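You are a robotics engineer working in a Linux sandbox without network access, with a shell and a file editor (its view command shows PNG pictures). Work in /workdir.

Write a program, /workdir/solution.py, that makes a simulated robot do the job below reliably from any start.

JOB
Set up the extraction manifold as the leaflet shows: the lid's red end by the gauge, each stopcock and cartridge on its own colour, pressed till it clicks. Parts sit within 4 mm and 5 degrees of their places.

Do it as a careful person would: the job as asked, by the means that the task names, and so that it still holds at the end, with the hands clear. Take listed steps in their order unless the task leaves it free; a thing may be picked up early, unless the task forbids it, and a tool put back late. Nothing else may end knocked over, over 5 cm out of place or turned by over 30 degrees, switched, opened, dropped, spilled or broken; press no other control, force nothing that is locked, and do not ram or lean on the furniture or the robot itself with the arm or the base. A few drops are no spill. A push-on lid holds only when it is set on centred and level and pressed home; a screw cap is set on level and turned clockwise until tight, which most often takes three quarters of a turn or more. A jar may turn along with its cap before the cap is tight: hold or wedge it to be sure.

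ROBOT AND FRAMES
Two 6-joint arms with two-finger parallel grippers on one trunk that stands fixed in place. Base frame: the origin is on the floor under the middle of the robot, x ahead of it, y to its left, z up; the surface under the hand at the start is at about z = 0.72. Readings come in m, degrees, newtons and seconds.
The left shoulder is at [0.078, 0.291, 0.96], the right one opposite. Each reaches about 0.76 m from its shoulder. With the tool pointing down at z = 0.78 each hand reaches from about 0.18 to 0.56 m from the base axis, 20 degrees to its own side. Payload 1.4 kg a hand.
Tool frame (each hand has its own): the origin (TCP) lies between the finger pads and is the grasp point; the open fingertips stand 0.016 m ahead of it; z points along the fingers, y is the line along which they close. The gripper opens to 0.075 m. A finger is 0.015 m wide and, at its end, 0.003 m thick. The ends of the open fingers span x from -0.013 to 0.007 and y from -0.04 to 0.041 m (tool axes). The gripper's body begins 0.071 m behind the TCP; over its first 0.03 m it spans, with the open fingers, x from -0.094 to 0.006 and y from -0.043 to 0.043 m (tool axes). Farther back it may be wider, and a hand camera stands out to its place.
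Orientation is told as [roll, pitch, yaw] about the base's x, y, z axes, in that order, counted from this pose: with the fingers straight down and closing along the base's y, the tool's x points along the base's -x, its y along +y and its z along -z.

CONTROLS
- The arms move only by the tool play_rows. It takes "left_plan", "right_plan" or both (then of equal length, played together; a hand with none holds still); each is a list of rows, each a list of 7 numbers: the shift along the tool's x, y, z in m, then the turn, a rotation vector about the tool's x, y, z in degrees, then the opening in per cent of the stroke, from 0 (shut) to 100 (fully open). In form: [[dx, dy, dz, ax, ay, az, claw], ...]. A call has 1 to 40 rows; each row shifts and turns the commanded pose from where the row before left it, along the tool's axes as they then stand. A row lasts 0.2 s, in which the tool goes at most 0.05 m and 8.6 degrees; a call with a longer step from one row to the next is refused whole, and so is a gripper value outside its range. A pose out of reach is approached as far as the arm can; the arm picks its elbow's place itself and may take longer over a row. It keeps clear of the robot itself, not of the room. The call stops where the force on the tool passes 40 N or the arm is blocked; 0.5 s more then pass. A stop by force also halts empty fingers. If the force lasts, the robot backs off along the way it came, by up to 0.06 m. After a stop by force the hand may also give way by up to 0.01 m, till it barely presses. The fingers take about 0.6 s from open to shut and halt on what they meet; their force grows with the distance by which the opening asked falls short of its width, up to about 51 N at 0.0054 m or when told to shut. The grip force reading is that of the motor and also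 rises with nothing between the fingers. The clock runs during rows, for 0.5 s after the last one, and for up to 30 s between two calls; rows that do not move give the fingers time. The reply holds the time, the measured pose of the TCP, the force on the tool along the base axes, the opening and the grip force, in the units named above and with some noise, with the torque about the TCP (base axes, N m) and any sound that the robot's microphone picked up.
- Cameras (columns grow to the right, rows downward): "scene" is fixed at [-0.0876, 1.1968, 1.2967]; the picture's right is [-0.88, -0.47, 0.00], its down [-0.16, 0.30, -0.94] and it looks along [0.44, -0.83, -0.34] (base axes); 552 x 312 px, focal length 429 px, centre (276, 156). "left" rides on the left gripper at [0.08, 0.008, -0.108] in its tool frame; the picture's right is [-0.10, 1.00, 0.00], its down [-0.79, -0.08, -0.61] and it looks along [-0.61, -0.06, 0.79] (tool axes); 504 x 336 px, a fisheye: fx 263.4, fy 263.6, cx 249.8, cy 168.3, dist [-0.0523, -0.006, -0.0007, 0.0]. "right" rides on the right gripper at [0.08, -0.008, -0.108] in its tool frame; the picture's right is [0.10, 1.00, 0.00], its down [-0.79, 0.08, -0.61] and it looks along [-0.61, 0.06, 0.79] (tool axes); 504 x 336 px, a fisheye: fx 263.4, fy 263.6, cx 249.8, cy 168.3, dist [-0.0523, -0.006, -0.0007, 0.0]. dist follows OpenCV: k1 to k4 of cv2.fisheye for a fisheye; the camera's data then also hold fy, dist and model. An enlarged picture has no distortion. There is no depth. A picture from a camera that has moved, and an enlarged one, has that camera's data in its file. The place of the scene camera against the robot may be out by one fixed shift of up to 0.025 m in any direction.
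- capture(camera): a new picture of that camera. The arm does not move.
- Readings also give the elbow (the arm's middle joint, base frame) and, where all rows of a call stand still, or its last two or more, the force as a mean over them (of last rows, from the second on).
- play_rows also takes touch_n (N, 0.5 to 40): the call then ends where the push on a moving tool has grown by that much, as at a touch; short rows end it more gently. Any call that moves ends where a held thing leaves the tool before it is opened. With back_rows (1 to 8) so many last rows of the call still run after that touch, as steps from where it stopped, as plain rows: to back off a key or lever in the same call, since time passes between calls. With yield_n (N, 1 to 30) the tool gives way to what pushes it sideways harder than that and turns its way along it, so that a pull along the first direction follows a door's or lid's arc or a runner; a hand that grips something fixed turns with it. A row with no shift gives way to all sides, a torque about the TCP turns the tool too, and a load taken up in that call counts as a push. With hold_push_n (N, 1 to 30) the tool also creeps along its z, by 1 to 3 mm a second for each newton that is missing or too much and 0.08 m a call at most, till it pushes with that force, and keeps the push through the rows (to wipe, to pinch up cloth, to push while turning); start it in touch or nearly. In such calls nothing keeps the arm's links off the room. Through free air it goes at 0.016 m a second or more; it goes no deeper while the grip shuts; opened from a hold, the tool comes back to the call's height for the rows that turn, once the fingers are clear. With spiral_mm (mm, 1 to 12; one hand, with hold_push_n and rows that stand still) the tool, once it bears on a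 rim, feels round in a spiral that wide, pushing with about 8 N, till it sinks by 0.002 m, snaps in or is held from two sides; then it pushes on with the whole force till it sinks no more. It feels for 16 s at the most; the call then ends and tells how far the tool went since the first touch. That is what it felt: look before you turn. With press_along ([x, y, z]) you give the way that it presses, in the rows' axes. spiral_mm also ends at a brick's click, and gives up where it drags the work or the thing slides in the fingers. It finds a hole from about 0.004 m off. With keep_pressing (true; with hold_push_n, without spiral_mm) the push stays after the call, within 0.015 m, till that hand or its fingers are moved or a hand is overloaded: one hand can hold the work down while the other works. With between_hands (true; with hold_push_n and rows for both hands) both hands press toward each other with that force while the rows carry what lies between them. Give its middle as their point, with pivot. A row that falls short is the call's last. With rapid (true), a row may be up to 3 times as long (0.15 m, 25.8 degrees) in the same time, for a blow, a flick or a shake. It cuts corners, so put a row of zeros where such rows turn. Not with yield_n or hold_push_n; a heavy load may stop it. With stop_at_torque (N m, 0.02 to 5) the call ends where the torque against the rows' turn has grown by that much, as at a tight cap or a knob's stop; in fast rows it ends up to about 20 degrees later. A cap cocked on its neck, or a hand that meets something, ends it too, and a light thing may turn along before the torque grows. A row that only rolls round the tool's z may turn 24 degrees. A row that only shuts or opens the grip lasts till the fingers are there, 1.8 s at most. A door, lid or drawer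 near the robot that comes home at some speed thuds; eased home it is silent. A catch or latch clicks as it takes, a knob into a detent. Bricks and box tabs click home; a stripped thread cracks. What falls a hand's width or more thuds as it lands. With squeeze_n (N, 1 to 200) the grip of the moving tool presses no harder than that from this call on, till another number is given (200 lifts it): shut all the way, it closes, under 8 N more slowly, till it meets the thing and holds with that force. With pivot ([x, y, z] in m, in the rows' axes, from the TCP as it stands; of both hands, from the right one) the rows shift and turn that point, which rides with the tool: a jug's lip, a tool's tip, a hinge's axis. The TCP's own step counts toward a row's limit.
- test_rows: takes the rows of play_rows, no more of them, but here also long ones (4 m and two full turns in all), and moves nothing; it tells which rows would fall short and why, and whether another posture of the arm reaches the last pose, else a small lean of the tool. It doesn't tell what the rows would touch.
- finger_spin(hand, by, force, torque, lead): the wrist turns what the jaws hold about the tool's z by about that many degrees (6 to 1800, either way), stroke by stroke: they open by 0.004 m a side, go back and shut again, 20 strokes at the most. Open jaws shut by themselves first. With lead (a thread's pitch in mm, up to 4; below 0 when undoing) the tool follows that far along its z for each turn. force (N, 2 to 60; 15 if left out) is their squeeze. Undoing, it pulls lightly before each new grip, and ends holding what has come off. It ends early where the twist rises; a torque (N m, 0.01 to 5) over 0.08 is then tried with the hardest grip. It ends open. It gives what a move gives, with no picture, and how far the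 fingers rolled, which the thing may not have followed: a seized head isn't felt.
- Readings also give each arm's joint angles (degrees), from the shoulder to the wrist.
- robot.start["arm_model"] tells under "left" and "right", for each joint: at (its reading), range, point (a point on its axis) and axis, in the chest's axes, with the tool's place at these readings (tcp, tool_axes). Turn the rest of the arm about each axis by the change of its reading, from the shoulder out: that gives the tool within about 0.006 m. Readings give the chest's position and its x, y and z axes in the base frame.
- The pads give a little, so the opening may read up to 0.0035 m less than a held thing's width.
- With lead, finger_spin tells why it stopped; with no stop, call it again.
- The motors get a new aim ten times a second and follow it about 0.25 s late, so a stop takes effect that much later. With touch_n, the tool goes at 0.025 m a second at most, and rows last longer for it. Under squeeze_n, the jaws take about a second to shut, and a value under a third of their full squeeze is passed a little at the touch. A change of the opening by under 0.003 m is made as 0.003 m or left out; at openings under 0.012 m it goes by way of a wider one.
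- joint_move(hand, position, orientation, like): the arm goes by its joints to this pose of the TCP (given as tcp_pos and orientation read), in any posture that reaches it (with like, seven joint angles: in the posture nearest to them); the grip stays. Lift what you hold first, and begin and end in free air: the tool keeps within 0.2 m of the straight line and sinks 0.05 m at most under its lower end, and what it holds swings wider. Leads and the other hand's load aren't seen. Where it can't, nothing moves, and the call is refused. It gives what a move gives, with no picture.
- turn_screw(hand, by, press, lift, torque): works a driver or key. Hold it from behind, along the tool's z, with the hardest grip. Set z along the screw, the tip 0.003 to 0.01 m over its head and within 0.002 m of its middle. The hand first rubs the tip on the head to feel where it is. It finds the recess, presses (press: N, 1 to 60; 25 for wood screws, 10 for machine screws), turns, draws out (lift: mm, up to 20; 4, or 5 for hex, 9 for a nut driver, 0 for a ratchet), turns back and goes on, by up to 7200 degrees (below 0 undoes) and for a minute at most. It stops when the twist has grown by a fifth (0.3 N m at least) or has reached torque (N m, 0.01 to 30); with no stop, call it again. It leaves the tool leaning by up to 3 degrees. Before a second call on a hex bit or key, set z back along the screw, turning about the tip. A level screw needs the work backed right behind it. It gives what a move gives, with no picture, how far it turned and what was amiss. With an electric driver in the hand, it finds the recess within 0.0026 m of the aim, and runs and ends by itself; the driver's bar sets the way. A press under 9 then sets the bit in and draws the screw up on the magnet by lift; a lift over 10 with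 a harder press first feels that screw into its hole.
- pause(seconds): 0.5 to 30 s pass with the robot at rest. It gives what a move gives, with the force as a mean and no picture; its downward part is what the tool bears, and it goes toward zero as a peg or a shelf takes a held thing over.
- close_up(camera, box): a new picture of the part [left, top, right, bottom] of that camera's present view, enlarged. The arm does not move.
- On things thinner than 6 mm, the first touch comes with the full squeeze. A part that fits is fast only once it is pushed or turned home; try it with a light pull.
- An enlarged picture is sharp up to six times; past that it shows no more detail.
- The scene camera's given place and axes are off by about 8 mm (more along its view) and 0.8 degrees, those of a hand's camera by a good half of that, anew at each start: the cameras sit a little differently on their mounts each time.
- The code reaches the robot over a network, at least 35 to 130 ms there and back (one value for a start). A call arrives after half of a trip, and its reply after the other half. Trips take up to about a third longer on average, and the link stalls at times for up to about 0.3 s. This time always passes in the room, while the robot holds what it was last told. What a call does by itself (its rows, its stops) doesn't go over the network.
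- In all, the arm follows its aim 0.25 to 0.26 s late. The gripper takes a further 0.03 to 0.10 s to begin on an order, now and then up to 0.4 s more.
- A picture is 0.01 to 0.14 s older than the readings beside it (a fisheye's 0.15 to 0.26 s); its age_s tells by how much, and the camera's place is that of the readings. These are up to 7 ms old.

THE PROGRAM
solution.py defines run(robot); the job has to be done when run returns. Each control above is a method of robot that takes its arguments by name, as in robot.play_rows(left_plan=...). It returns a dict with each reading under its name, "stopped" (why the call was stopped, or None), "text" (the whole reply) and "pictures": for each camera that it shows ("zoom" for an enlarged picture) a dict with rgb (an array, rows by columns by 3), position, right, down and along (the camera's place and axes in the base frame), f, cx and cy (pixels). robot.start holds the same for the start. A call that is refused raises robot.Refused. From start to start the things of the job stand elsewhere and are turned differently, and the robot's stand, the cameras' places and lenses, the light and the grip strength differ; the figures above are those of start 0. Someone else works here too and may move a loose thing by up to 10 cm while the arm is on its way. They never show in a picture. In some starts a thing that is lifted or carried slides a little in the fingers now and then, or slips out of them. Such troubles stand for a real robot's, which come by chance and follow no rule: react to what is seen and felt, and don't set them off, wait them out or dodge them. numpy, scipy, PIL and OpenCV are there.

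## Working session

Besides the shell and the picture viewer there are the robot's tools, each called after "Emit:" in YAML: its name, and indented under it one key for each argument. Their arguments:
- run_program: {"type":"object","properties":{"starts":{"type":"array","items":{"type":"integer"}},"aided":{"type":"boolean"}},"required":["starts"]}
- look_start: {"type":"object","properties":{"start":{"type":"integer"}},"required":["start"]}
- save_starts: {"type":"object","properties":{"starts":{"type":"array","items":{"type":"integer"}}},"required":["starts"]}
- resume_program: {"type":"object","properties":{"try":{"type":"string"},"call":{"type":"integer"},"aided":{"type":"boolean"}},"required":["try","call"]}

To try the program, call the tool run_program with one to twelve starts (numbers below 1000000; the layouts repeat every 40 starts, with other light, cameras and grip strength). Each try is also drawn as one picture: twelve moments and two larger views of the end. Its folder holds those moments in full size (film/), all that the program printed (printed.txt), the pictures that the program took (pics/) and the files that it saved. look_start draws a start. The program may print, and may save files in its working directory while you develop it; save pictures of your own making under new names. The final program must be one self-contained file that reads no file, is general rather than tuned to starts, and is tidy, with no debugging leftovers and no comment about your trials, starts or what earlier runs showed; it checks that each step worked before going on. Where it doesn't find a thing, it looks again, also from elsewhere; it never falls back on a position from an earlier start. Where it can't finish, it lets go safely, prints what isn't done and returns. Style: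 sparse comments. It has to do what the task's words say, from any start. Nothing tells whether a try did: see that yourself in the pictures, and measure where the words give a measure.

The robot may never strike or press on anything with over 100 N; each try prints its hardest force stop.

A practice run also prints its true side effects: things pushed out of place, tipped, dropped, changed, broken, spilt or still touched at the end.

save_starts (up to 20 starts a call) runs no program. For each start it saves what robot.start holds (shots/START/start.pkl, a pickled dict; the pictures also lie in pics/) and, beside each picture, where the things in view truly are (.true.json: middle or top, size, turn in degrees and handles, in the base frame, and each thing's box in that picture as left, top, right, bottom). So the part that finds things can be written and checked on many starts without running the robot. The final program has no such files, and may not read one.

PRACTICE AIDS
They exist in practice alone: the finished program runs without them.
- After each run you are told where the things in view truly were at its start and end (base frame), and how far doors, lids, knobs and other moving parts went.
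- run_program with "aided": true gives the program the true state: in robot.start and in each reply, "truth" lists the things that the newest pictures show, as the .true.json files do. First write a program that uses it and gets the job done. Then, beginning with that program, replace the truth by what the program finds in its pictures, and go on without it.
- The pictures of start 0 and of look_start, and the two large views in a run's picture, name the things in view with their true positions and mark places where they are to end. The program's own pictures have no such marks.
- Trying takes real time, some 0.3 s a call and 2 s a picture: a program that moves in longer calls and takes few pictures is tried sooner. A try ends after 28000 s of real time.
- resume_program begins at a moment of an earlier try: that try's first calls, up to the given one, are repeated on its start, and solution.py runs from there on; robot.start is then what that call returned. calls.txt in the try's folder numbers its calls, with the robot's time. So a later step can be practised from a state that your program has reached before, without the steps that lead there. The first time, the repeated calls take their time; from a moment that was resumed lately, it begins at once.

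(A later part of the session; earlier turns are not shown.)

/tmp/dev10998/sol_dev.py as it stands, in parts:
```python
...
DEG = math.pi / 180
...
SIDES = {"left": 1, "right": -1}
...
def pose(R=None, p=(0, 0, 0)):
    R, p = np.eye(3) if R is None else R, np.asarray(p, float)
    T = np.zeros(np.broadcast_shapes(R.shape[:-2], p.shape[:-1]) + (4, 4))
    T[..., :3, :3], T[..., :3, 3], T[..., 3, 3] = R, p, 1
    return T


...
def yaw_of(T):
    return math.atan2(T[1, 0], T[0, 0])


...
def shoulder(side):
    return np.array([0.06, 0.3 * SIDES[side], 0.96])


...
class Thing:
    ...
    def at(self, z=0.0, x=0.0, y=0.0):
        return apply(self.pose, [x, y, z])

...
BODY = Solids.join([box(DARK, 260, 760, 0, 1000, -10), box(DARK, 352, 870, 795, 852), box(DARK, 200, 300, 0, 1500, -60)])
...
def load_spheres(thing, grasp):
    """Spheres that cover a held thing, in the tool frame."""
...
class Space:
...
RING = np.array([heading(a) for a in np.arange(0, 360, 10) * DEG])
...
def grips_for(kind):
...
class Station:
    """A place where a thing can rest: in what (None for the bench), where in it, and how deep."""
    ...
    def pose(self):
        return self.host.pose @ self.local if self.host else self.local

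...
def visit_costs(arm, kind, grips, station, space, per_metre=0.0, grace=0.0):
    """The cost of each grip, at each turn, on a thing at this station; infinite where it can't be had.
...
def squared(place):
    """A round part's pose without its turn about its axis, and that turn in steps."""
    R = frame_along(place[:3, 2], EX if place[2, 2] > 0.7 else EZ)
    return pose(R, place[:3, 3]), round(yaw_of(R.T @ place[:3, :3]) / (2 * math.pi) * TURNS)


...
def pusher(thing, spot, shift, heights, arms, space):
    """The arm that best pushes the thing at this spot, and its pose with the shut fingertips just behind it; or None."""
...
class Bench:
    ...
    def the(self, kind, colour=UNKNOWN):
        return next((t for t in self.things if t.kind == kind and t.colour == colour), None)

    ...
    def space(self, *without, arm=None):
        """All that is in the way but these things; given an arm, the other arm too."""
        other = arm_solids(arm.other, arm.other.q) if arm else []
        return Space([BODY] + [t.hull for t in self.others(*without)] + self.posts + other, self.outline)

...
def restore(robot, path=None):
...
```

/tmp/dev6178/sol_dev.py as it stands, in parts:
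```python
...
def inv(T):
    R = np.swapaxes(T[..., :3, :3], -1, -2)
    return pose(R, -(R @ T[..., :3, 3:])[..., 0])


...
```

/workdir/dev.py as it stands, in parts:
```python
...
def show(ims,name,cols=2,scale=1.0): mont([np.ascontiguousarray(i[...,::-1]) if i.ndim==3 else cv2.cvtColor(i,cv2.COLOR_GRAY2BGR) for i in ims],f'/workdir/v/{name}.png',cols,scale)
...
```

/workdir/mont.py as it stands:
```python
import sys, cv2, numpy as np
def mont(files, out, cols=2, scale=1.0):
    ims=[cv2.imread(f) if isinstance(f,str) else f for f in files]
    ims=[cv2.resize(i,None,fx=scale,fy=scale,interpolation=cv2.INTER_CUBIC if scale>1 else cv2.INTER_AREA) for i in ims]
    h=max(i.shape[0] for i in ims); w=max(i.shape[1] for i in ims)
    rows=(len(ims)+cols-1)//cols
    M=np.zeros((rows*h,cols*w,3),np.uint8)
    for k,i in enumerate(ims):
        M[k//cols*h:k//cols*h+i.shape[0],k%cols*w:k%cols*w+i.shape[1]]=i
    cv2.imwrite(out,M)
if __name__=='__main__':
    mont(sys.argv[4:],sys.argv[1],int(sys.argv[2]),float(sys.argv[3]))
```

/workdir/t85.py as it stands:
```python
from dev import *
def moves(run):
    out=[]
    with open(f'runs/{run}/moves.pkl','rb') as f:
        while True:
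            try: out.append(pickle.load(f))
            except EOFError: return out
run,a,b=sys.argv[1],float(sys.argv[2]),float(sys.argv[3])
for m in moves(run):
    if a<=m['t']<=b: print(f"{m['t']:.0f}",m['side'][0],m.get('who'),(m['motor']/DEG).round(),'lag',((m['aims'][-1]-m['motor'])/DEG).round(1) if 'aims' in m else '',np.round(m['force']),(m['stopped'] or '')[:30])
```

```bash
cd /workdir && cat src/40_fit.py src/90_dev.py; cat dev.py | head -120; cat lg.sh ed.py
```

```text
# ------------------------------------------------------- fitting shapes to pictures

DRAWS = np.random.default_rng(0).normal(size=(600, 6)) * (np.arange(600) > 5)[:, None]
BARREL = np.array([0.0065 * heading(a * DEG) + z * EZ for a in range(0, 360, 10) for z in np.arange(0.011, 0.033, 0.0012)])


@dataclass(eq=False)
class Thing:
    kind: str
    pose: np.ndarray
    colour: int = UNKNOWN
    host: "Thing" = None
    depth: float = 0.0
    lost: bool = False
    fast: bool = False

    def __str__(self):
        return self.kind if self.colour == UNKNOWN else f"{COLOURS[self.colour]} {self.kind}"

    @property
    def shape(self):
        return SHAPES[self.kind]

    @property
    def solids(self):
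        own = self.shape.solids
        return replace(own, pose=self.pose @ own.pose, paint=np.where(own.paint == OWN, self.colour, own.paint))

    @property
    def hull(self):
        return replace(HULLS[self.kind], pose=self.pose @ HULLS[self.kind].pose)

    @property
    def axis(self):
        return self.pose[:3, 2]

    @property
    def upright(self):
        return self.pose[2, 2] > 0.7

    @property
    def root(self):
        return self.host.root if self.host else self

    def at(self, z=0.0, x=0.0, y=0.0):
        return apply(self.pose, [x, y, z])

    @property
    def centre(self):
        return self.at(EXTENT[self.kind][2] / 2)

    @property
    def corners(self):
        return apply(self.pose, np.array(list(product((-0.5, 0.5), (-0.5, 0.5), (0, 1)))) * EXTENT[self.kind])

    def moved(self, change):
        return replace(self, pose=change @ self.pose)


def edge_strength(inner, outer, inside, outside, step):
    """From 0 to 1: how much two colours (hsv) and the step between them look like an edge between these paints."""
    coloured = (inner >= 0) & (inner < WHITE)
    suits = likeness(np.where(inner == GLASS, UNKNOWN, inner), inside, 0.7 * coloured) * likeness(outer, outside)
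    suits *= 1 - 0.9 * ((coloured | (inner == GLASS) | (inner == BRASS)) & (inner != outer)) * likeness(inner, outside)
    suits *= (inside[..., 2] < outside[..., 2]) | ~np.isin(inner, (DARK, AMBER, GLASS)) | np.isin(outer, (DARK, AMBER))
    return (0.03 + suits) * step ** 2 / (step ** 2 + 0.1 ** 2)


class Outline:
    """The edges of a thing that a view should show, and the steps in colour found across them."""

    def __init__(self, thing, view, others, reach=0.0):
        shape, own = thing.shape, thing.solids
        here, onward = shape.edges(apply(inv(thing.pose), view.eye))
        P = own.points(shape.k, here)
        pixels = view.project(P)
        along = view.project(own.points(shape.k, onward)) - pixels
        keep = np.flatnonzero((shape.lot < norm(along) / 5) & view.sees(pixels))
        keep = keep[in_sight(P[keep], view.eye, *view.other_arm)]
        P, pixels, k = P[keep], pixels[keep], shape.k[keep]
        normal = unit(along[keep] @ [[0, 1], [-1, 0]])

        scene = Solids.join([own] + [t.hull if t.kind == "tank" else t.solids for t in others])
        depth, hit, face = (a.reshape(2, -1) for a in scene.cast(view.eye, view.rays(np.r_[pixels - normal, pixels + normal])))
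        flip = (hit[1] == k) & (hit[0] != k)
        normal[flip] *= -1
        depth, hit, face = (np.where(flip, a[::-1], a) for a in (depth, hit, face))
        distance = norm(P - view.eye)
        shown = (hit[0] == k) & ((hit[1] != k) | (face[0] != face[1])) & (depth[1] > distance - 0.003 - 3 * distance / view.lens.f[0])
        paint = np.where((hit < 0) | (hit >= len(own)) & (scene.paint[hit] == GLASS), UNKNOWN, scene.paint[hit])
        alike = paint[0] == paint[1]
        shown &= ~alike | (((face[0] != face[1]) | own.mark[k] | (depth[1] > distance + 0.004)) & (paint[0] != GLASS))

        self.view, self.k, self.points = view, k[shown], P[shown]
        self.pixels, self.normal, self.paint = pixels[shown], normal[shown], paint[:, shown]
        self.scale = view.lens.f[0] / norm(thing.centre - view.eye)
        if reach and len(self):
            self._find_steps(int(np.clip(reach * self.scale, 3, 45)) + 3)

    def __len__(self):
        return len(self.k)

    def _find_steps(self, span):
        ticks = np.arange(-span, span + 1.0)
        line = self.pixels[:, None] + ticks[:, None] * self.normal[:, None]
        aside = self.normal[:, None] @ [[0, 1], [-1, 0]]
        rgb = sum(sample(self.view.balanced, line + s * aside) for s in (-1, 0, 1)) / 3
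        slope = norm(rgb[:, 2:] - rgb[:, :-2])
        before, peak, after = slope[:, :-2], slope[:, 1:-1], slope[:, 2:]
        hsv, seen = hsv_of(rgb), self.view.sees(line)
        tops = (peak > before) & (peak >= after) & seen[:, :-4] & seen[:, 4:]
        self.strength = tops * edge_strength(*self.paint[:, :, None], hsv[:, :-4], hsv[:, 4:], peak)
        self.places = ticks[2:-2] + np.clip((after - before) / (4 * peak - 2 * (after + before) + 1e-9), -0.5, 0.5)

    def misses(self, pixels, blur):
        """For the edge points at these pixels: how far off the likeliest step is, and its weight."""
        miss = self.places - ((pixels - self.pixels) * self.normal).sum(1)[:, None]
        score = self.strength / (1 + (miss / blur) ** 2) ** 2
        chosen = np.arange(len(self)), score.argmax(1)
        return miss[chosen], score[chosen]

    def scores(self, pixels=None):
        return self.misses(self.pixels if pixels is None else pixels, 2 + 0.00015 * self.scale)[1]

    def agreement(self, changes, blur):
        """For each rigid change of the thing, the summed strength of the blurred picture's steps under its edges."""
        few, width = slice(None, None, len(self) // 70 + 1), max(blur * self.scale, 1.2)
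        image = cv2.blur(self.view.balanced, (int(0.75 * width) * 2 + 1,) * 2)
        pixels = self.view.project(self.points[few] @ changes[:, :3, :3].transpose(0, 2, 1) + changes[:, None, :3, 3])
        inside, outside = (sample(image, pixels + side * width * self.normal[few]) for side in (-1, 1))
        strength = edge_strength(*self.paint[:, few], hsv_of(inside), hsv_of(outside), norm(outside - inside) * 0.7)
        return len(self) * (strength * self.view.sees(pixels)).mean(1)


def spread_matrix(shift, spin, frame=np.eye(3)):
    """The information in a guess of a pose that is good to these shifts and turns along the frame's axes."""
    B = np.kron(np.eye(2), frame)
    return B @ np.diag(np.r_[np.ones(3) * shift, np.ones(3) * spin] ** -2.0) @ B.T


def outlines_of(group, view, others, reach=0.0):
    outlines = [Outline(t, view, others + [u for u in group if u is not t], reach) for t in group]
    return [o for o in outlines if len(o)]


def likeliest(group, prior, views, others):
    """The rigid change of these things, among many drawn from the prior, that best lays their edges on those seen."""
    outlines = [o for view in views for o in outlines_of(group, view, others)]
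    spread, leaders = np.linalg.cholesky(inv(prior)), np.zeros((6, 6))
    for count, shrink, blur in (600, 1.2, 0.002), (240, 0.35, 0.0012), (120, 0.12, 0.0007):
        trials = np.tile(leaders, (count // 6, 1)) + shrink * DRAWS[:count]
        changes = motion(trials @ spread.T, group[0].centre)
        score = sum(o.agreement(changes, blur) for o in outlines) / (sum(map(len, outlines)) + 30) - 0.004 * norm(trials) ** 2
        leaders = trials[np.argsort(-score)[:6]]
    return changes[score.argmax()]


@dataclass
class Fit:
    thing: Thing
    change: np.ndarray
    scores: list
    views: list

    @property
    def count(self):
        return sum(map(len, self.scores))

    @property
    def quality(self):
        return sum(s.sum() for s in self.scores) / (self.count + 5)


STEADY, FIXED, LOOSE = (spread_matrix(*spread) for spread in ((0.0003, 0.001), (1e-6, 1e-6), (0.003, 0.012)))


def fit_all(groups, priors, views, others, reach, changes=None):
    """Moves rigid groups of things, and the cameras, till the things' edges lie on those in the views.

    The priors, and the changes to begin from, are those of the groups and then those of the views."""
    n, centres = len(groups), [group[0].centre for group in groups] + [view.eye for view in views]
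    changes = np.array(changes or [np.eye(4)] * len(centres))
    for near in reach, reach / 2.5, reach / 6:
        placed, begun, outlines = [[t.moved(c) for t in group] for group, c in zip(groups, changes)], inv(changes), []
        for k, i in product(range(n), range(n, len(centres))):
            rest = others + [t for group in placed if group is not placed[k] for t in group]
            outlines += [(k, i, o) for o in outlines_of(placed[k], views[i - n].moved(changes[i]), rest, 1.5 * near)]
        for blur in near * np.array([1, 0.8, 0.6, 0.45]):
            H, scores = np.zeros((6 * len(centres),) * 2), [[np.zeros(0) for _ in views] for _ in groups]
            g = -np.concatenate([prior @ twist_of(*at) for prior, *at in zip(priors, changes, centres)])
            pivots, now = [apply(*at) for at in zip(changes, centres)], [v.moved(c) for v, c in zip(views, changes[n:])]
            for k, prior in enumerate(priors):
                H[6 * k:6 * k + 6, 6 * k:6 * k + 6] = prior
            for k, i, o in outlines:
                view, P = now[i - n], apply(changes[k] @ begun[k], o.points)
                pixels = view.project(P)
                miss, score = o.misses(pixels, max(blur * o.scale, 1.2 + 0.0001 * o.scale))
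                scores[k][i - n] = np.r_[scores[k][i - n], o.scores(pixels)]
                move = np.einsum("ni,nij->nj", o.normal, view.lens.slope(view.local(P))) @ view.pose[:3, :3].T
                J = np.hstack([move, cross(P - pivots[k], move), -move, cross(pivots[i] - P, move)])
                weight = score / (0.6 + 0.0001 * o.scale) ** 2 / (1 + len(P) / 60)
                both = np.r_[6 * k:6 * k + 6, 6 * i:6 * i + 6]
                H[np.ix_(both, both)] += J.T @ (J * weight[:, None])
                g[both] += J.T @ (miss * weight)
            changes = np.array([motion(*step) for step in zip(np.linalg.solve(H, g).reshape(-1, 6), pivots)]) @ changes
    return [Fit(group[0].moved(change), change, s, now) for group, change, s in zip(groups, changes, scores)]


def fit(group, prior, views, others, reach, start=np.eye(4)):
    """The last view is taken to be right, unless there are many."""
    plays = [STEADY] * (len(views) - 1) + [STEADY if len(views) > 3 else FIXED]
    return fit_all([group], [prior] + plays, views, others, reach, [start] + [np.eye(4)] * len(views))[0]


def best(fits):
    return max(fits, key=lambda found: found.quality, default=None)


def locate(group, prior, views, others):
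    """The better of two fits: from where the things are thought to be, and from the likeliest place round there."""
    found = fit(group, prior, views, others, 0.003)
    if found.quality < 0.75:
        found = best([found, fit(group, prior, views, others, 0.002, likeliest(group, prior, views, others))])
    return found


def best_roll(stopcock, views, others):
    """The stopcock turned about its axis to where its handle shows, or at least isn't missed."""
    def pale_patches(view):
        """Rays to the barrel, and how much more they look white than coloured."""
        points = apply(stopcock.pose, BARREL)
        rays, pixels = unit(points - view.eye), view.project(points)
        facing = -(rays * unit(apply(stopcock.pose, BARREL * (1, 1, 0)) - stopcock.at())).sum(1)
        seen = (facing > 0.45) & view.sees(pixels) & in_sight(points, view.eye, *view.other_arm)
        hsv = hsv_of(sample(view.balanced, pixels))
        return rays, seen * facing * (2 * likeness(PALE, hsv) - 1)

    def worth(place):
        guess, total = replace(stopcock, pose=place), -abs(spin_between(stopcock.pose, place))
        handle = guess.solids.paint == PALE
        for view, (rays, pale) in zip(views, patches):
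            total += pale[guess.solids[handle].cast(view.eye, rays)[0] < norm(stopcock.centre - view.eye)].sum()
            for o in outlines_of([guess], view, others, 0.0012):
                total += (o.misses(o.pixels, 2 + 0.0006 * o.scale)[1] - 0.35)[handle[o.k]].sum()
        return total

    patches = [pale_patches(view) for view in views]
    places = stopcock.pose @ pose(turn(2, np.arange(-180, 180, 12) * DEG))
    return replace(stopcock, pose=max(places[places[:, 2, 1] < 0.3], key=worth))


def pinpoint(group, prior, views, others):
    """Like locate, with any turn of a stopcock about its axis."""
    found = locate(group, prior, views, others)
    if group[0].kind == "stopcock":
        found = fit([best_roll(found.thing, views, others)], prior, views, others, 0.002)
    return found
import pickle, time, traceback, glob, sys
np.set_printoptions(precision=2, suppress=True, linewidth=200)
DEV = dict(n=0, t=0.0, keys=None, calls=0, aims=None, log=None, last=[], t0=time.time())


def note(*a):
    line = " ".join([f"[{DEV['t']:.0f}]"] + [f"{x:.4g}" if isinstance(x, (float, np.floating)) else str(x) for x in a])
    DEV['last'] = DEV['last'][-1:] + [line]
    print(line, file=DEV['log'] or sys.stdout, flush=True)


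def note_aims(arm, aims):
    DEV['aims'] = dict(aim0=arm.aim, motor0=arm.motor, aims=np.array(aims), who=sys._getframe(2).f_code.co_name)


def note_nudge(arm, miss, change):
    note("  nudge", 1000 * miss[:2], miss[3:] / DEG, "by", change / DEG)


def note_leg(leg):
    note("leg", leg.arm.side, leg.cost, "tilt", tilt_of(leg.grasp) / DEG, 1000 * leg.grasp[:3, 3], f"w{leg.width} to", leg.station.host, leg.station.pose[:3, 3])


def note_reply(r, plans):
    DEV['t'] = r['time_s']
    if DEV['t'] > DEV.get('limit', 1e9):
        raise TimeoutError('limit')
    if DEV['keys'] is None:
        DEV['keys'] = {l.split(':')[0] for l in r['text'].splitlines()} | {s + '_mean force' for s in SIDES} | {'stops so far'}
    for l in r['text'].splitlines():
        if l.split(':')[0] not in DEV['keys'] and 'joints allow' not in l:
            note("SAYS", l)
    with open("moves.pkl", "ab") as f:
        for arm in plans:
            pickle.dump(dict(DEV['aims'] or {}, t=DEV['t'], side=arm.side, aim=arm.aim, motor=arm.motor, way=arm.way, weight=arm.weight, force=r[arm.side + '_ft_force'],
                             lead=arm.lead(arm.motor, arm.way), held=arm.held and arm.held.kind, stopped=r['stopped'], gap=arm.gap), f)
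    DEV['aims'] = None


def overlay(view, things, others):
    im = view.rgb.copy()
    for o in outlines_of(things, view, others, 0.002):
        for p, s in zip(o.pixels, o.scores()):
            cv2.circle(im, np.round(p * 8).astype(int), 7, (0, 255, 255) if s > 0.3 else (255, 0, 255), -1, cv2.LINE_AA, 3)
    return im


def plain(t):
    return dict(vars(t), host=None)


def note_fit(label, things, fits, others, extra=(), views=None):
    DEV['n'] += 1
    n, views = DEV['n'], views or fits[0].views
    for thing, found in zip(things, fits):
        new = found.thing
        note(f"fit{n}", label, thing, f"q{found.quality:.2f}", *[f"{s.mean():.2f}/{len(s)}" for s in found.scores if len(s) and len(views) > 1], 1000 * (new.centre - thing.centre),
             rotvec(new.pose[:3, :3] @ thing.pose[:3, :3].T) / DEG)
    data, shown = [], [f.thing for f in fits] + [t.moved(fits[-1].change) for t in extra]
    for i, v in enumerate(views):
        cv2.imwrite(f"f{n:03d}_{label}{i}.jpg", overlay(v, shown, others)[..., ::-1], [1, 85])
        data.append(dict(png=cv2.imencode(".png", v.rgb, [16, 1])[1], lens=vars(v.lens).copy(), side=v.arm.side, motor=v.motor, way=v.way, gap=v.gap, other_arm=v.other_arm,
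                         q=v.q, pose=v.pose, mount=v.arm.mount, cast=v.arm.cast, base=v.arm.base, offset=v.arm.offset))
    with open("fits.pkl", "ab") as f:
        pickle.dump(dict(n=n, t=DEV['t'], label=label, thing=[plain(t) for t in things], found=[plain(t) for t in shown], q=[f.quality for f in fits],
                         views=data, others=[plain(t) for t in others]), f)


def note_search(thing, found, views, others):
    note_fit("search", [thing], [found] if found else [], others, (), views) if views else note("no views")


def note_lid(label, job, lid, station):
    miss = twist_of(inv(station.pose) @ lid.pose, np.zeros(3))
    T = {t['name']: t for t in DEV.get('truth', [])}
    a, b = next((t for n, t in T.items() if 'tank' in n), None), next((t for n, t in T.items() if 'lid' in n), None)
    true = ""
    if a and b:
        d = (np.array(b['centre']) - a['centre']) @ turn(2, a['yaw'] * DEG)
        true = f"TRUE {1000 * d} z{b['centre'][2]} yaw {b['yaw'] - a['yaw']} tilt {b['tilt']} tank {a['centre']} {a['yaw']}"
    note("LID", label, 1000 * miss[:3], miss[3:] / DEG, true)


class Counted:
    def __init__(self, robot):
        self.robot, self.start, self.Refused = robot, robot.start, robot.Refused

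    def __getattr__(self, name):
        def call(**k):
            DEV['calls'] += 1
            r = getattr(self.robot, name)(**k)
            DEV['truth'] = list({t['name']: t for t in DEV.get('truth', []) + list(r.get('truth') or [])}.values())
            DEV['stamp'] = r.get('time_s', DEV.get('stamp'))
            return r
        return call


def note_checkpoint(job, label):
    r = job.robot.pause(seconds=0.5)
    for a in job.arms:
        a.read(r)
    ref = lambda t: t and job.things.index(t)
    state = dict(things=[dict(vars(t), host=ref(t.host)) for t in job.things], posts=[astuple(p) for p in job.posts], marks=job.marks, outline=job.outline, time=r['time_s'], calls=DEV['calls'],
                 arms=[{k: vars(v) if k == 'lens' else ref(v) if k == 'held' else v for k, v in vars(a).items() if k not in ('robot', 'reply', 'other')} for a in job.arms])
    pickle.dump(state, open(f"cp_{r['time_s']:.1f}.pkl", "wb"))
    note("CHECKPOINT", label, "call", DEV['calls'], f"cpu {time.process_time():.0f} wall {time.time() - DEV['t0']:.0f}")


def restore(robot, path=None):
    state = pickle.load(open(path or sorted(glob.glob(f"/workdir/runs/*_start{start_number()}*/cp_{robot.start['time_s']:.1f}.pkl"))[-1], "rb"))
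    job = Job.__new__(Job)
    job.robot, job.things, job.posts, job.arms = robot, [Thing(**t) for t in state['things']], [Solids(*p) for p in state['posts']], []
    job.marks = state.get('marks', np.array([p.pose[0, :3, 3] + (p.size[0, 2] - 0.01) * EZ for p in job.posts]))
    job.outline = state.get('outline', cv2.convexHull(np.float32([t.corners[:, :2] for t in job.things]).reshape(-1, 2))[:, 0])
    for t in job.things:
        t.host = None if t.host is None else job.things[t.host]
    for d in state['arms']:
        a = Arm.__new__(Arm)
        a.__dict__.update(d, robot=robot, lens=Lens.__new__(Lens), held=None if d['held'] is None else job.things[d['held']])
        a.lens.__dict__.update(d['lens'])
        if robot:
            a.read(robot.start)
            a.anchor()
        job.arms.append(a)
    job.arms[0].other, job.arms[1].other = job.arms[::-1]
    DEV['calls'] = state['calls']
    return job


def start_number():
    import re
    return int(re.search(r"start(\d+)", os.getcwd()).group(1))


def dev_run(robot, steps):
    DEV['log'] = open("log.txt", "w")
    robot = Counted(robot)
    try:
        if robot.start['time_s'] > 1:
            job = restore(robot)
        else:
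            job = Job(robot)
            job.survey()
            note("things", len(job.things))
            note_checkpoint(job, "survey")
        steps(job)
    except Exception as e:
        traceback.print_exc(file=DEV['log'])
        print("EXC", repr(e), "after", DEV['last'][-1][:100])
    note("cpu", time.process_time())
import sys,glob,pickle,types,time,json
import numpy as np
np.set_printoptions(precision=3,suppress=True,linewidth=200)
def load(files=None):
    src=''.join(open(f).read()+'\n\n' for f in files or sorted(glob.glob('/workdir/src/[0-9]*.py')))
    import os; d=f'/tmp/dev{os.getpid()}'; os.makedirs(d,exist_ok=True); open(d+'/sol_dev.py','w').write(src)
    sys.path.insert(0,d); import sol_dev; return sol_dev
S=load(); globals().update({k:v for k,v in vars(S).items() if not k.startswith('__')})
from mont import mont
def survey(s,run='009'):
    log,start=pickle.load(open(f'/workdir/runs/{run}_start{s}/survey.pkl','rb'))
    robot=types.SimpleNamespace(start=start)
    A={sd:Arm(robot,sd) for sd in SIDES}
    V=[View(start['pictures'][sd],A[sd]) for sd in SIDES]
    for l in log:
        a=A[l['side']]; a.motor,a.way,a.gap=l['motor'],l['way'],l['gap']; V.append(View(l['pic'],a))
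    return A,V
def show(ims,name,cols=2,scale=1.0): mont([np.ascontiguousarray(i[...,::-1]) if i.ndim==3 else cv2.cvtColor(i,cv2.COLOR_GRAY2BGR) for i in ims],f'/workdir/v/{name}.png',cols,scale)
def calibrated(s,run='009',extra=None):
    A,V=survey(s,run)
    Z=[]
    if extra:
        for l in pickle.load(open(f'/workdir/runs/{extra}_start{s}/log.pkl','rb')):
            a=A[l['side']]; a.read(l['r']); a.way=np.sign(l['qc']-a.motor)*0.7
            Z+=[View(z,a) for z in l['zooms']]; 
            V.append(View(l['pic'],a)); V[-1].zooms=Z[len(Z)-len(l['zooms']):]
    pts=calibrate(list(A.values()),V)
    for v in V:
        for z in getattr(v,'zooms',[]): z.place(v.q-v.motor-v.arm.wind(v.motor,v.way))
    for a in A.values(): a.cast=bench_cast([v for v in V if v.arm is a])
    return (A,V,pts,Z) if extra else (A,V,pts)
def draw(view,things,others=(),scale=1,crop=None,reach=.002):
    im=cv2.resize(view.rgb,None,fx=scale,fy=scale,interpolation=cv2.INTER_CUBIC); allp=[]
    m=cv2.resize(view.mask,None,fx=scale,fy=scale,interpolation=cv2.INTER_NEAREST); cv2.drawContours(im,cv2.findContours(m,1,1)[0],-1,(0,120,255),1)
    for o in outlines_of(list(things),view,list(others),reach):
        allp.append(o.pixels)
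        for p,s in zip(o.pixels,o.scores()):
            cv2.circle(im,np.round(((p+.5)*scale-.5)*8).astype(int),6,(0,255,255) if s>.3 else (255,0,255),-1,cv2.LINE_AA,3)
    if crop:
        if not allp: return None
        p=np.concatenate(allp)*scale; c=(p.min(0)+p.max(0))/2
        im=cv2.getRectSubPix(im,(crop,crop),tuple(np.round(c)))
    return im
def ortho(v,T,w,h,res):
    X,Y=np.meshgrid(np.arange(-w,w,res),np.arange(h,-h,-res)); return sample(v.rgb,v.project(apply(T,np.stack([X,Y,0*X],-1))))
def bench(s,fresh=False):
    import os
    f=f'/workdir/cache/bench{s}.pkl'; os.makedirs('/workdir/cache',exist_ok=True)
    A,V=survey(s); B=Bench.__new__(Bench); B.robot=None; B.arms=list(A.values()); B.things=[]; B.posts=[]; B.arms[0].other,B.arms[1].other=B.arms[::-1]
    if fresh or not os.path.exists(f):
        B.interpret(V); pickle.dump((B.things,B.posts,[(a.offset,a.mount,a.base,a.cast) for a in B.arms]),open(f,'wb'))
    B.things,B.posts,ar=pickle.load(open(f,'rb'))
    B.marks=np.array([p.pose[0,:3,3]+(p.size[0,2]-.01)*EZ for p in B.posts]).reshape(-1,3)
    for a,x in zip(B.arms,ar): a.offset,a.mount,a.base,a.cast=x
    for v in V: v.place()
    B.views=V; B.outline=cv2.convexHull(np.float32([t.corners[:, :2] for t in B.things]).reshape(-1, 2))[:, 0]
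    return B
def fits(run):
    out={}
    with open(f'/workdir/runs/{run}/fits.pkl','rb') as f:
        while True:
            try: d=pickle.load(f)
            except EOFError: return out
            out[d['n']]=d
def case(d):
    V=[]
    for w in d['views']:
        v=View.__new__(View); v.rgb=cv2.imdecode(w['png'],1); v.lens=Lens.__new__(Lens); v.lens.__dict__.update(w['lens'])
        a=v.arm=Arm.__new__(Arm); a.__dict__.update({k:w[k] for k in('side','mount','cast','base','offset')})
        v.__dict__.update({k:w[k] for k in('motor','way','gap','q','pose')}); v.other_arm=w.get('other_arm',(np.zeros((0,3)),np.zeros(0))); V.append(v)
    mk=lambda t:Thing(**{k:x for k,x in t.items() if k in Thing.__dataclass_fields__})
    th=d['thing']
    return ([mk(t) for t in th] if isinstance(th,list) else mk(th)),V,[mk(t) for t in d['others']]
#!/bin/bash
# lg.sh RUN START FROM TO [grep -v pattern]
awk -v a=$3 -v b=$4 '{t=substr($1,2,length($1)-2)+0; if(t>=a&&t<=b) print}' /workdir/runs/$1_start$2/log.txt | grep -v "so far\|${5:-nudge\|arrived}" | sed 's/  */ /g; s/\[ /[/g; s/ \]/]/g' | cut -c1-${W:-170}
def sub(f,a,b,n=1):
    f='/workdir/src/'+f if not f.startswith('/') else f
    import glob; f=glob.glob(f+'*')[0]
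    s=open(f).read(); assert a in s,(f,a); open(f,'w').write(s.replace(a,b) if n==0 else s.replace(a,b,n))
def between(f,a,b,new):
    import glob; f=glob.glob(('/workdir/src/'+f if not f.startswith('/') else f)+'*')[0]
    s=open(f).read(); i=s.index(a); j=s.index(b,i+len(a)) if b else len(s); open(f,'w').write(s[:i]+new+s[j:])
```

```bash
cd /workdir && cat exp/w.py; grep -n "CHECKPOINT\|TROUBLE\|STUCK\|==" runs/022_start14/log.txt | sed 's/  */ /g' | cut -c1-110 | awk 'NR>30' | head -90
```

```text
whole_run = run
plain_move = Job.move


def capped_move(job, thing, shoves, limit):
    DEV['limit'] = min(DEV['t'] + (420 if thing.kind in SIGNS else 300), 2000)
    try:
        return plain_move(job, thing, shoves, limit)
    except TimeoutError:
        print("CAP", thing, round(DEV['t']))
        note("CAP", thing)
        if DEV['t'] > 2000 or thing.kind in SIGNS:
            raise
        DEV['limit'] = DEV['t'] + 100
        job.let_go()
        return True
    finally:
        DEV['limit'] = 2100


Job.move = capped_move


def run(robot):
    def steps(job):
        for kind in STEPS:
            try:
                job.place([t for t in job.members(kind) if not t.fast and (kind != "cartridge" or job.the("stopcock", t.colour).fast)])
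            except Failed as e:
                print("FAILED", e)
                if kind in SIGNS:
                    break
        job.park()
        print("DONE", round(DEV['t']))
    dev_run(robot, steps)
840:[1088] CHECKPOINT green stopcock call 774 cpu 79 wall 1626
841:[1088] == blue stopcock 0 5
918:[1186] CHECKPOINT blue stopcock call 838 cpu 86 wall 1796
919:[1186] == purple stopcock 0 5
991:[1283] CHECKPOINT purple stopcock call 899 cpu 93 wall 1970
992:[1283] == red cartridge 0 5
1088:[1417] TROUBLE the red cartridge did not click [0.59 0.01 0.92]
1113:[1440] TROUBLE the red cartridge did not click [0.59 0.01 0.92]
1158:[1489] TROUBLE the red cartridge did not click [0.59 0.01 0.92]
1187:[1516] TROUBLE the red cartridge did not click [0.59 0.01 0.92]
1238:[1573] TROUBLE the red cartridge did not click [0.59 0.01 0.92]
1254:[1600] == orange cartridge 0 5
1321:[1691] TROUBLE the orange cartridge did not click [0.59 0.04 0.92]
1349:[1716] TROUBLE the orange cartridge did not click [0.59 0.04 0.92]
1409:[1796] TROUBLE the orange cartridge did not click [0.59 0.04 0.92]
1439:[1828] TROUBLE the orange cartridge did not click [0.59 0.04 0.92]
1492:[1890] TROUBLE the orange cartridge did not click [0.59 0.04 0.92]
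1508:[1917] == yellow cartridge 0 5
1515:[1926] TROUBLE the yellow cartridge is not where it was [ 0.53 -0.18 0.76]
1584: (self.tilt_in if thing.kind == "carrier" else self.enter)(arm, helper, station)
```

```bash
cd /workdir && grep -n "TROUBLE\|STUCK\|== .*\(cartridge\|stopcock\)" runs/022_start15/log.txt | sed 's/  */ /g' | cut -c1-110 | tail -30; ls runs/022_start15/cp_* | tail -3
```

```text
315:[442] == red stopcock 0 5
419:[571] == orange stopcock 0 5
531:[702] == yellow stopcock 0 5
604:[789] == green stopcock 0 5
643:[836] == blue stopcock 0 5
720:[929] == purple stopcock 0 5
799:[1024] == red cartridge 0 5
851:[1106] == orange cartridge 0 5
887:[1156] == yellow cartridge 0 5
888:[1156] STUCK the yellow cartridge can't be reached
889:[1156] == green cartridge 0 5
928:[1210] == blue cartridge 0 5
962:[1263] == purple cartridge 0 5
993:[1306] == yellow cartridge 0 5
994:[1306] STUCK the yellow cartridge can't be reached
995:[1306] == yellow cartridge 4 6.5
996:[1306] STUCK the yellow cartridge can't be reached
997:[1306] STUCK the yellow cartridge can't be reached
998:[1306] == yellow cartridge 3 495
999:[1306] STUCK the yellow cartridge can't be reached
1000:[1306] STUCK the yellow cartridge can't be reached
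runs/022_start15/cp_790.4.pkl
runs/022_start15/cp_836.7.pkl
runs/022_start15/cp_929.7.pkl
```

```bash
cd /workdir && ./lg.sh 022 14 1365 1445 | grep -v "travel\|watch" | head -70; python3 t85.py 022_start14 1400 1420 | cut -c1-220
```

```text
[1366] leg left 4.753 tilt 70 [6.28 8.18 29.88] w0.015 to red stopcock [0.59 0.01 0.88]
[1373] fit156 spot red cartridge q0.49 [0.09 1.14 0.53] [-0.38 -0.77 -16.86]
[1373] leg left 4.664 tilt 70 [6.28 8.18 38.88] w0.015 to red stopcock [0.59 0.01 0.88]
[1375] fit157 spot red cartridge q0.49 [0.5 -0.08 0.53] [0.01 -0.01 0.04]
[1377] fit158 spot red cartridge q0.45 0.49/253 0.41/247 [0.4 -0.92 -0.07] [-0. -0.01 -0.11]
[1378] aimed 1 [0.26 0.51] [0.12 0.29 -0.16]
[1381] aimed 1 [0.26 -1.06] [-0.47 0.22 -0.13]
[1384] shut 0.014 [0.13 0. -3.16] -0.5228
[1386] fit159 hold red cartridge q0.42 [0.19 -0.07 2.46] [0.06 0.02 0.49]
[1386] seat 4.086 red stopcock 67.5 0
[1397] fit160 sight red cartridge q0.47 0.72/56 0.36/106 [-0.04 -0.01 0.12] [0.09 -0.19 0.01]
[1397] fit160 sight lid q0.79 0.79/390 0.85/71 [0.11 0.92 1.64] [-0.16 -0.03 -0.61]
[1397] seat 4.043 red stopcock 67.5 0
[1400] fit161 sight red cartridge q0.53 0.84/59 0.37/101 [0.57 0.31 0.05] [-0.19 0.02 -0.01]
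[1400] fit161 sight lid q0.81 0.81/365 0.85/68 [1.03 0.94 0.44] [0.19 0.08 -0.52]
[1402] aimed 1 [-0.24 -0.11] [-0.46 -0.16 -0.14]
[1403] dipped [-0.55 0.49 0.73]
[1405] PECK cartridge stopcock 0 [-0.06 -0.92 -10.98]
[1406] press 8 10.38 [-0.33 -1.16 -2.73] None
[1407] press 14 10.38 [-1.93 -1.04 -5.09] None
[1409] SAYS stopped in row 4 (left hand): the arm was blocked; the commanded pose is now the measured one
[1409] anchored left True [-0.19 -0.43 0.16 -0.14 -0.1 -0.1]
[1409] anchored right True [0.04 -0.16 -0.24 -0.1 0.05 -0.02]
[1409] press 18 10.29 [0.29 -1.48 -0.87] stopped in row 4 (left hand): the arm was blocked; the commanded pose is now the measured one
[1414] SAYS stopped in row 7 (left hand): the arm was blocked; the commanded pose is now the measured one
[1414] anchored left True [-0.22 -0.34 0.21 -0.09 -0.31 -0.09]
[1414] anchored right True [0.1 -0.12 -0.26 -0.1 0.05 -0.02]
[1414] press 23 10.31 [0.54 -1.4 0.11] stopped in row 7 (left hand): the arm was blocked; the commanded pose is now the measured one
[1417] SAYS stopped in row 7 (left hand): the arm was blocked; the commanded pose is now the measured one
[1417] anchored left True [-0.19 -0.36 0.22 -0.07 -0.3 -0.09]
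[1417] anchored right True [0.1 -0.1 -0.31 -0.07 0.06 -0.01]
[1417] press 28 10.24 [0.21 -1.78 0.11] stopped in row 7 (left hand): the arm was blocked; the commanded pose is now the measured one
[1417] TROUBLE the red cartridge did not click [0.59 0.01 0.92]
[1420] seat 4.042 red stopcock 67.5 0
[1422] fit162 sight red cartridge q0.49 0.75/63 0.35/101 [-0.01 -0.1 -0.01] [0.14 -0.01 0.03]
[1422] fit162 sight lid q0.80 0.81/394 0.77/80 [0.13 0.41 1.8] [0.33 -0.48 0.82]
[1427] aimed 4 [0.24 -0.42] [-0.37 0.51 0.33]
[1428] dipped [0.18 1.01 1.49]
[1430] PECK cartridge stopcock 0 [0.24 0.84 -9.89]
[1431] press 8 10.46 [-0.67 -0.19 -2.13] None
[1433] press 14 10.57 [-2.27 0.12 -4.59] None
[1434] press 18 10.53 [-2.98 0.54 -5.7] None
[1436] SAYS stopped in row 4 (left hand): the arm was blocked; the commanded pose is now the measured one
[1436] anchored left True [-0.21 -0.32 0.18 -0.12 -0.37 -0.09]
[1436] anchored right True [0.09 -0.12 -0.28 -0.07 -0.02 -0.01]
[1436] press 23 10.51 [-0.3 0.21 0.67] stopped in row 4 (left hand): the arm was blocked; the commanded pose is now the measured one
[1440] SAYS stopped in row 7 (left hand): the arm was blocked; the commanded pose is now the measured one
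[1440] anchored left True [-0.1 -0.31 0.11 0. -0.37 0.01]
[1440] anchored right True [0.09 -0.12 -0.29 -0.07 -0.03 -0.01]
[1440] press 28 10.35 [-0.23 1.04 0.29] stopped in row 7 (left hand): the arm was blocked; the commanded pose is now the measured one
[1440] TROUBLE the red cartridge did not click [0.59 0.01 0.92]
[1443] seat 10.13 None 62.22 0
1402 l nudge [ 39.  55.  52.  28. 150.  40.] lag [-0.6 -2.   0.8 -0.8  1.  -0.8] [ 4. -6. -0.] 
1403 l follow [ 39.  56.  52.  28. 150.  40.] lag [-0.5  1.7  0.1 -0.3  0.5 -0.1] [-1.  0.  1.] 
1405 l press [ 40.  57.  54.  26. 150.  39.] lag [-0.8  2.5  2.1  2.9 -2.3 -0.2] [ 1. -5.  8.] 
1406 l press [ 39.  56.  55.  26. 149.  41.] lag [-0.7  1.   3.1  3.8 -5.2  0.6] [ 3. -6.  6.] 
1407 l press [ 39.  56.  56.  25. 149.  41.] lag [-0.6  3.9  3.7  7.8 -7.9  0.5] [ 1. -3. 11.] 
1409 l press [ 39.  56.  55.  26. 149.  41.] lag [-0.6  5.6  3.5 12.1 -8.4 -1.5] [ 1. -2.  2.] stopped in row 4 (left hand): 
1414 l press [ 39.  56.  55.  26. 149.  41.] lag [ -0.5  10.3   5.4  14.6 -11.   -1.2] [ 1. -2.  3.] stopped in row 7 (left hand): 
1417 l press [ 39.  55.  56.  24. 149.  40.] lag [ -0.6  13.1   6.7  17.5 -13.7  -1. ] [-4.  4.  3.] stopped in row 7 (left hand): 
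```

```bash
cd /workdir && ls runs/022_start15/ | grep -v "^f[0-9]" | head -50 | tr '\n' ' '; ls runs/022_start15/film; cat > t101.py <<'E'
from dev import *
import sys
cp=sorted(glob.glob(f'runs/{sys.argv[1]}/cp_*.pkl'),key=lambda s:float(s.split('_')[-1][:-4]))
t=float(sys.argv[2]) if len(sys.argv)>2 else 1e9
J=restore(None,[c for c in cp if float(c.split('_')[-1][:-4])<=t][-1])
for t in J.things: print(t, t.at(), 'axis',t.axis,'yaw',round(yaw_of(t.pose)/DEG), t.host, t.fast, t.lost)
print(len(J.posts), J.outline)
E
python3 t101.py 022_start15
```

```text
calls.txt cp_1024.8.pkl cp_106.0.pkl cp_1107.4.pkl cp_1156.5.pkl cp_1211.5.pkl cp_1263.7.pkl cp_1307.5.pkl cp_146.5.pkl cp_186.2.pkl cp_218.6.pkl cp_255.9.pkl cp_291.7.pkl cp_327.3.pkl cp_443.2.pkl cp_53.6.pkl cp_571.6.pkl cp_703.0.pkl cp_790.4.pkl cp_836.7.pkl cp_929.7.pkl film film.png fits.pkl log.txt moves.pkl pics printed.txt solution.py 00_0s.png
01_54s.png
02_103s.png
03_149s.png
04_208s.png
05_327s.png
06_452s.png
07_696s.png
08_817s.png
09_957s.png
10_1179s.png
11_1323s.png
lid [0.45 0.18 0.83] axis [-0. -0.  1.] yaw 166 tank True False
carrier [0.45 0.18 0.73] axis [ 0.01 -0.02  1.  ] yaw -15 tank True False
vial rack [0.44 0.47 0.72] axis [0. 0. 1.] yaw 103 None False False
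tank [0.45 0.18 0.72] axis [-0. -0.  1.] yaw 165 None False False
stopcock rack [ 0.36 -0.13  0.72] axis [-0.  0.  1.] yaw 89 None False False
cartridge rack [ 0.51 -0.07  0.72] axis [0. 0. 1.] yaw 62 None False False
red stopcock [0.54 0.16 0.85] axis [-0. -0.  1.] yaw 166 lid True False
red cartridge [0.54 0.16 0.88] axis [-0. -0.  1.] yaw -22 red stopcock True False
orange stopcock [0.5  0.17 0.85] axis [-0. -0.  1.] yaw 166 lid True False
orange cartridge [0.5  0.17 0.88] axis [-0. -0.  1.] yaw 98 orange stopcock True False
yellow stopcock [0.47 0.18 0.85] axis [-0. -0.  1.] yaw 166 lid True False
yellow cartridge [0.62 0.02 0.73] axis [-0.85  0.52  0.05] yaw -114 None False False
green stopcock [0.44 0.18 0.85] axis [-0. -0.  1.] yaw 166 lid True False
green cartridge [0.44 0.18 0.88] axis [-0. -0.  1.] yaw 173 green stopcock True False
blue stopcock [0.4  0.19 0.85] axis [-0. -0.  1.] yaw 166 lid True False
blue cartridge [0.4  0.19 0.88] axis [-0. -0.  1.] yaw 91 blue stopcock True False
purple stopcock [0.37 0.2  0.85] axis [-0. -0.  1.] yaw 166 lid True False
purple cartridge [0.37 0.2  0.88] axis [-0. -0.  1.] yaw 76 purple stopcock True False
vial [0.4  0.2  0.73] axis [ 0.01 -0.02  1.  ] yaw 83 carrier False False
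vial [0.44 0.19 0.73] axis [ 0.01 -0.02  1.  ] yaw 60 carrier False False
vial [0.47 0.18 0.73] axis [ 0.01 -0.02  1.  ] yaw 60 carrier False False
vial [0.51 0.17 0.73] axis [ 0.01 -0.02  1.  ] yaw 52 carrier False False
vial [0.54 0.16 0.73] axis [ 0.01 -0.02  1.  ] yaw 52 carrier False False
vial [0.37 0.2  0.73] axis [ 0.01 -0.02  1.  ] yaw 53 carrier False False
29 [[ 0.71 -0.01]
 [ 0.6   0.58]
 [ 0.44  0.59]
 [ 0.39  0.58]
 [ 0.3   0.05]
 [ 0.27 -0.18]
 [ 0.29 -0.29]
 [ 0.29 -0.29]
 [ 0.29 -0.3 ]
 [ 0.5  -0.36]
 [ 0.5  -0.36]
 [ 0.68 -0.25]]
```

```bash
cd /workdir && cat > t102.py <<'E'
from dev import *
import sys
cp=sorted(glob.glob(f'runs/{sys.argv[1]}/cp_*.pkl'),key=lambda s:float(s.split('_')[-1][:-4]))
t=float(sys.argv[2])
J=restore(None,[c for c in cp if float(c.split('_')[-1][:-4])<=t][-1])
# top view map
def px(p): return (int(500-p[1]*900), int(720-p[0]*900))
im=np.full((560,1000,3),255,np.uint8)
cols=[(255,0,0),(255,140,0),(200,200,0),(0,160,0),(0,0,255),(160,0,200)]
for p in J.posts:
    c=p.pose[0,:3,3]; cv2.circle(im,px(c),int(p.size[0,0]*900),(180,180,180),1); cv2.putText(im,f"{(c[2]+p.size[0,2]-.72)*1000:.0f}",px(c),0,.3,(90,90,90))
for t in J.things:
    h=cv2.convexHull(np.int32([px(p) for p in t.corners])); cv2.polylines(im,[h],True,cols[t.colour] if 0<=t.colour<6 else (0,0,0),1)
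cv2.polylines(im,[np.int32([px(p) for p in J.outline])],True,(0,200,200),1)
for s in SIDES: cv2.circle(im,px(shoulder(s)+(.05,0,0)),5,(0,0,0),-1)
show([im],'a',1)
E
python3 t102.py 022_start15 1e9; python3 mont.py v/b.png 1 1 runs/022_start15/film/11_1323s.png
```

```text
(no output)
```

View /workdir/v/a.png

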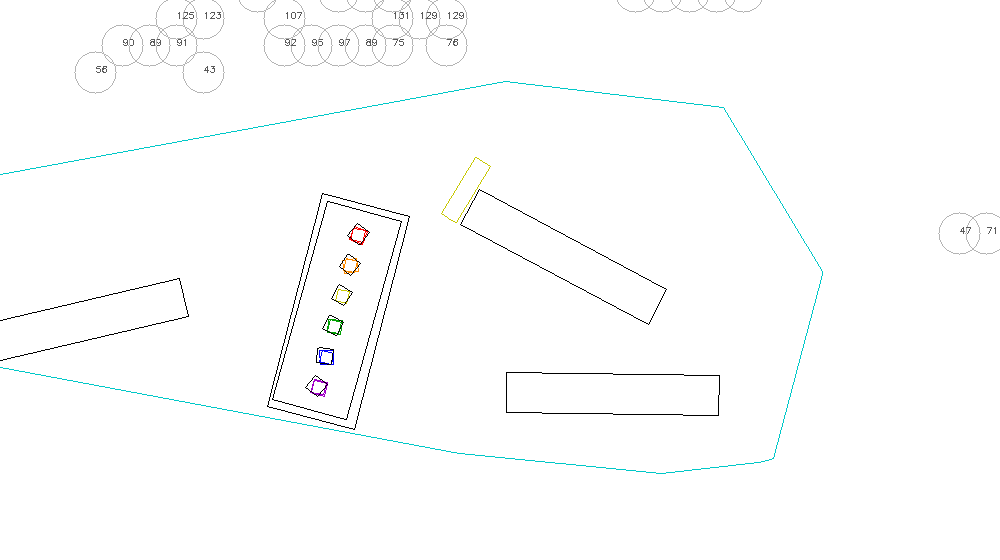

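View /workdir/v/b.png

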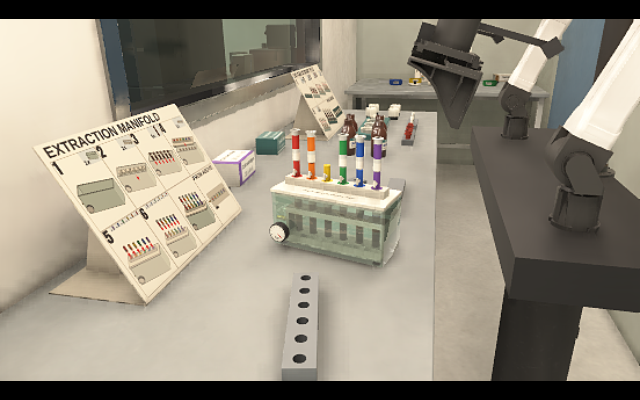

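```bash
cd /workdir && cat > t103.py <<'E'
from dev import *
cp=sorted(glob.glob(f'runs/022_start15/cp_*.pkl'),key=lambda s:float(s.split('_')[-1][:-4]))
J=restore(None,cp[-1])
t=J.the('cartridge',2); sp=J.space(t)
print(t.centre, t.axis)
g=grips_for('cartridge')
here,roll=squared(t.pose)
for arm in J.arms:
    for name,s in (('all',sp),('free',Space([BODY]))):
        c=visit_costs(arm,'cartridge',g,Station(None,here,0),s,0.3)
        print(arm.side,name,np.isfinite(c).sum(),c.min())
spheres=load_spheres(t,inv(t.pose))
for way in RING[::2]:
    out=[]
    for L in (0.015,0.03,0.06):
        room=sp.room(spheres[None,:,:3]+L*way,spheres[:,3])[0]
        ch=pusher(t,t.centre,L*way,[0.002],J.arms,sp)
        out.append(f"{room*1000:5.1f} {ch[0].side if ch else '-':6}")
    print(np.round(way[:2],2),*out)
print(sp.room(spheres[None,:,:3],spheres[:,3]))
E
python3 t103.py; grep -n "fit.*yellow cartridge" runs/022_start15/log.txt | head; ls runs/022_start15/pics | head -30 | tr '\n' ' '
```

```text
[0.59 0.04 0.73] [-0.85  0.52  0.05]
left all 0 inf
left free 26 0.19807073878809855
right all 0 inf
right free 3 0.4539217487266023
[1. 0.]  11.4 -       19.0 -       35.0 -     
[0.94 0.34]  15.0 -       26.7 -       35.0 -     
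[0.77 0.64]  17.8 -       27.8 -       35.0 -     
[0.5  0.87]  18.4 -       17.4 -       20.9 -     
[0.17 0.98]  17.6 -        8.9 -        0.2 -     
[-0.17  0.98]  14.7 right    7.1 -      -10.4 -     
[-0.5   0.87]  10.7 right   12.9 -       -8.4 -     
[-0.77  0.64]   5.9 right    8.5 -        8.6 -     
[-0.94  0.34]   0.7 right   -1.9 -       -6.1 -     
[-1.  0.]  -4.3 right  -11.9 -      -16.8 -     
[-0.94 -0.34]  -7.9 left   -18.3 -      -17.3 -     
[-0.77 -0.64] -10.6 left   -18.8 left   -18.3 -     
[-0.5  -0.87] -11.1 -      -19.3 -      -19.3 -     
[-0.17 -0.98] -10.4 -      -19.8 -      -19.8 -     
[ 0.17 -0.98]  -7.9 -      -18.7 -      -11.2 -     
[ 0.5  -0.87]  -3.5 -      -10.9 -        2.7 -     
[ 0.77 -0.64]   1.3 -       -1.3 -       10.7 -     
[ 0.94 -0.34]   6.5 -        9.2 -       21.8 -     
[0.]
000_left.json 000_left.png 000_right.json 000_right.png 000_scene.json 000_scene.png 005_left.json 005_left.png 006_right.json 006_right.png 008_left.json 008_left.png 009_right.json 009_right.png 012_left.json 012_left.png 013_right.json 013_right.png 015_left.json 015_left.png 016_right.json 016_right.png 019_left.json 019_left.png 020_right.json 020_right.png 022_left.json 022_left.png 023_right.json 023_right.png 
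```

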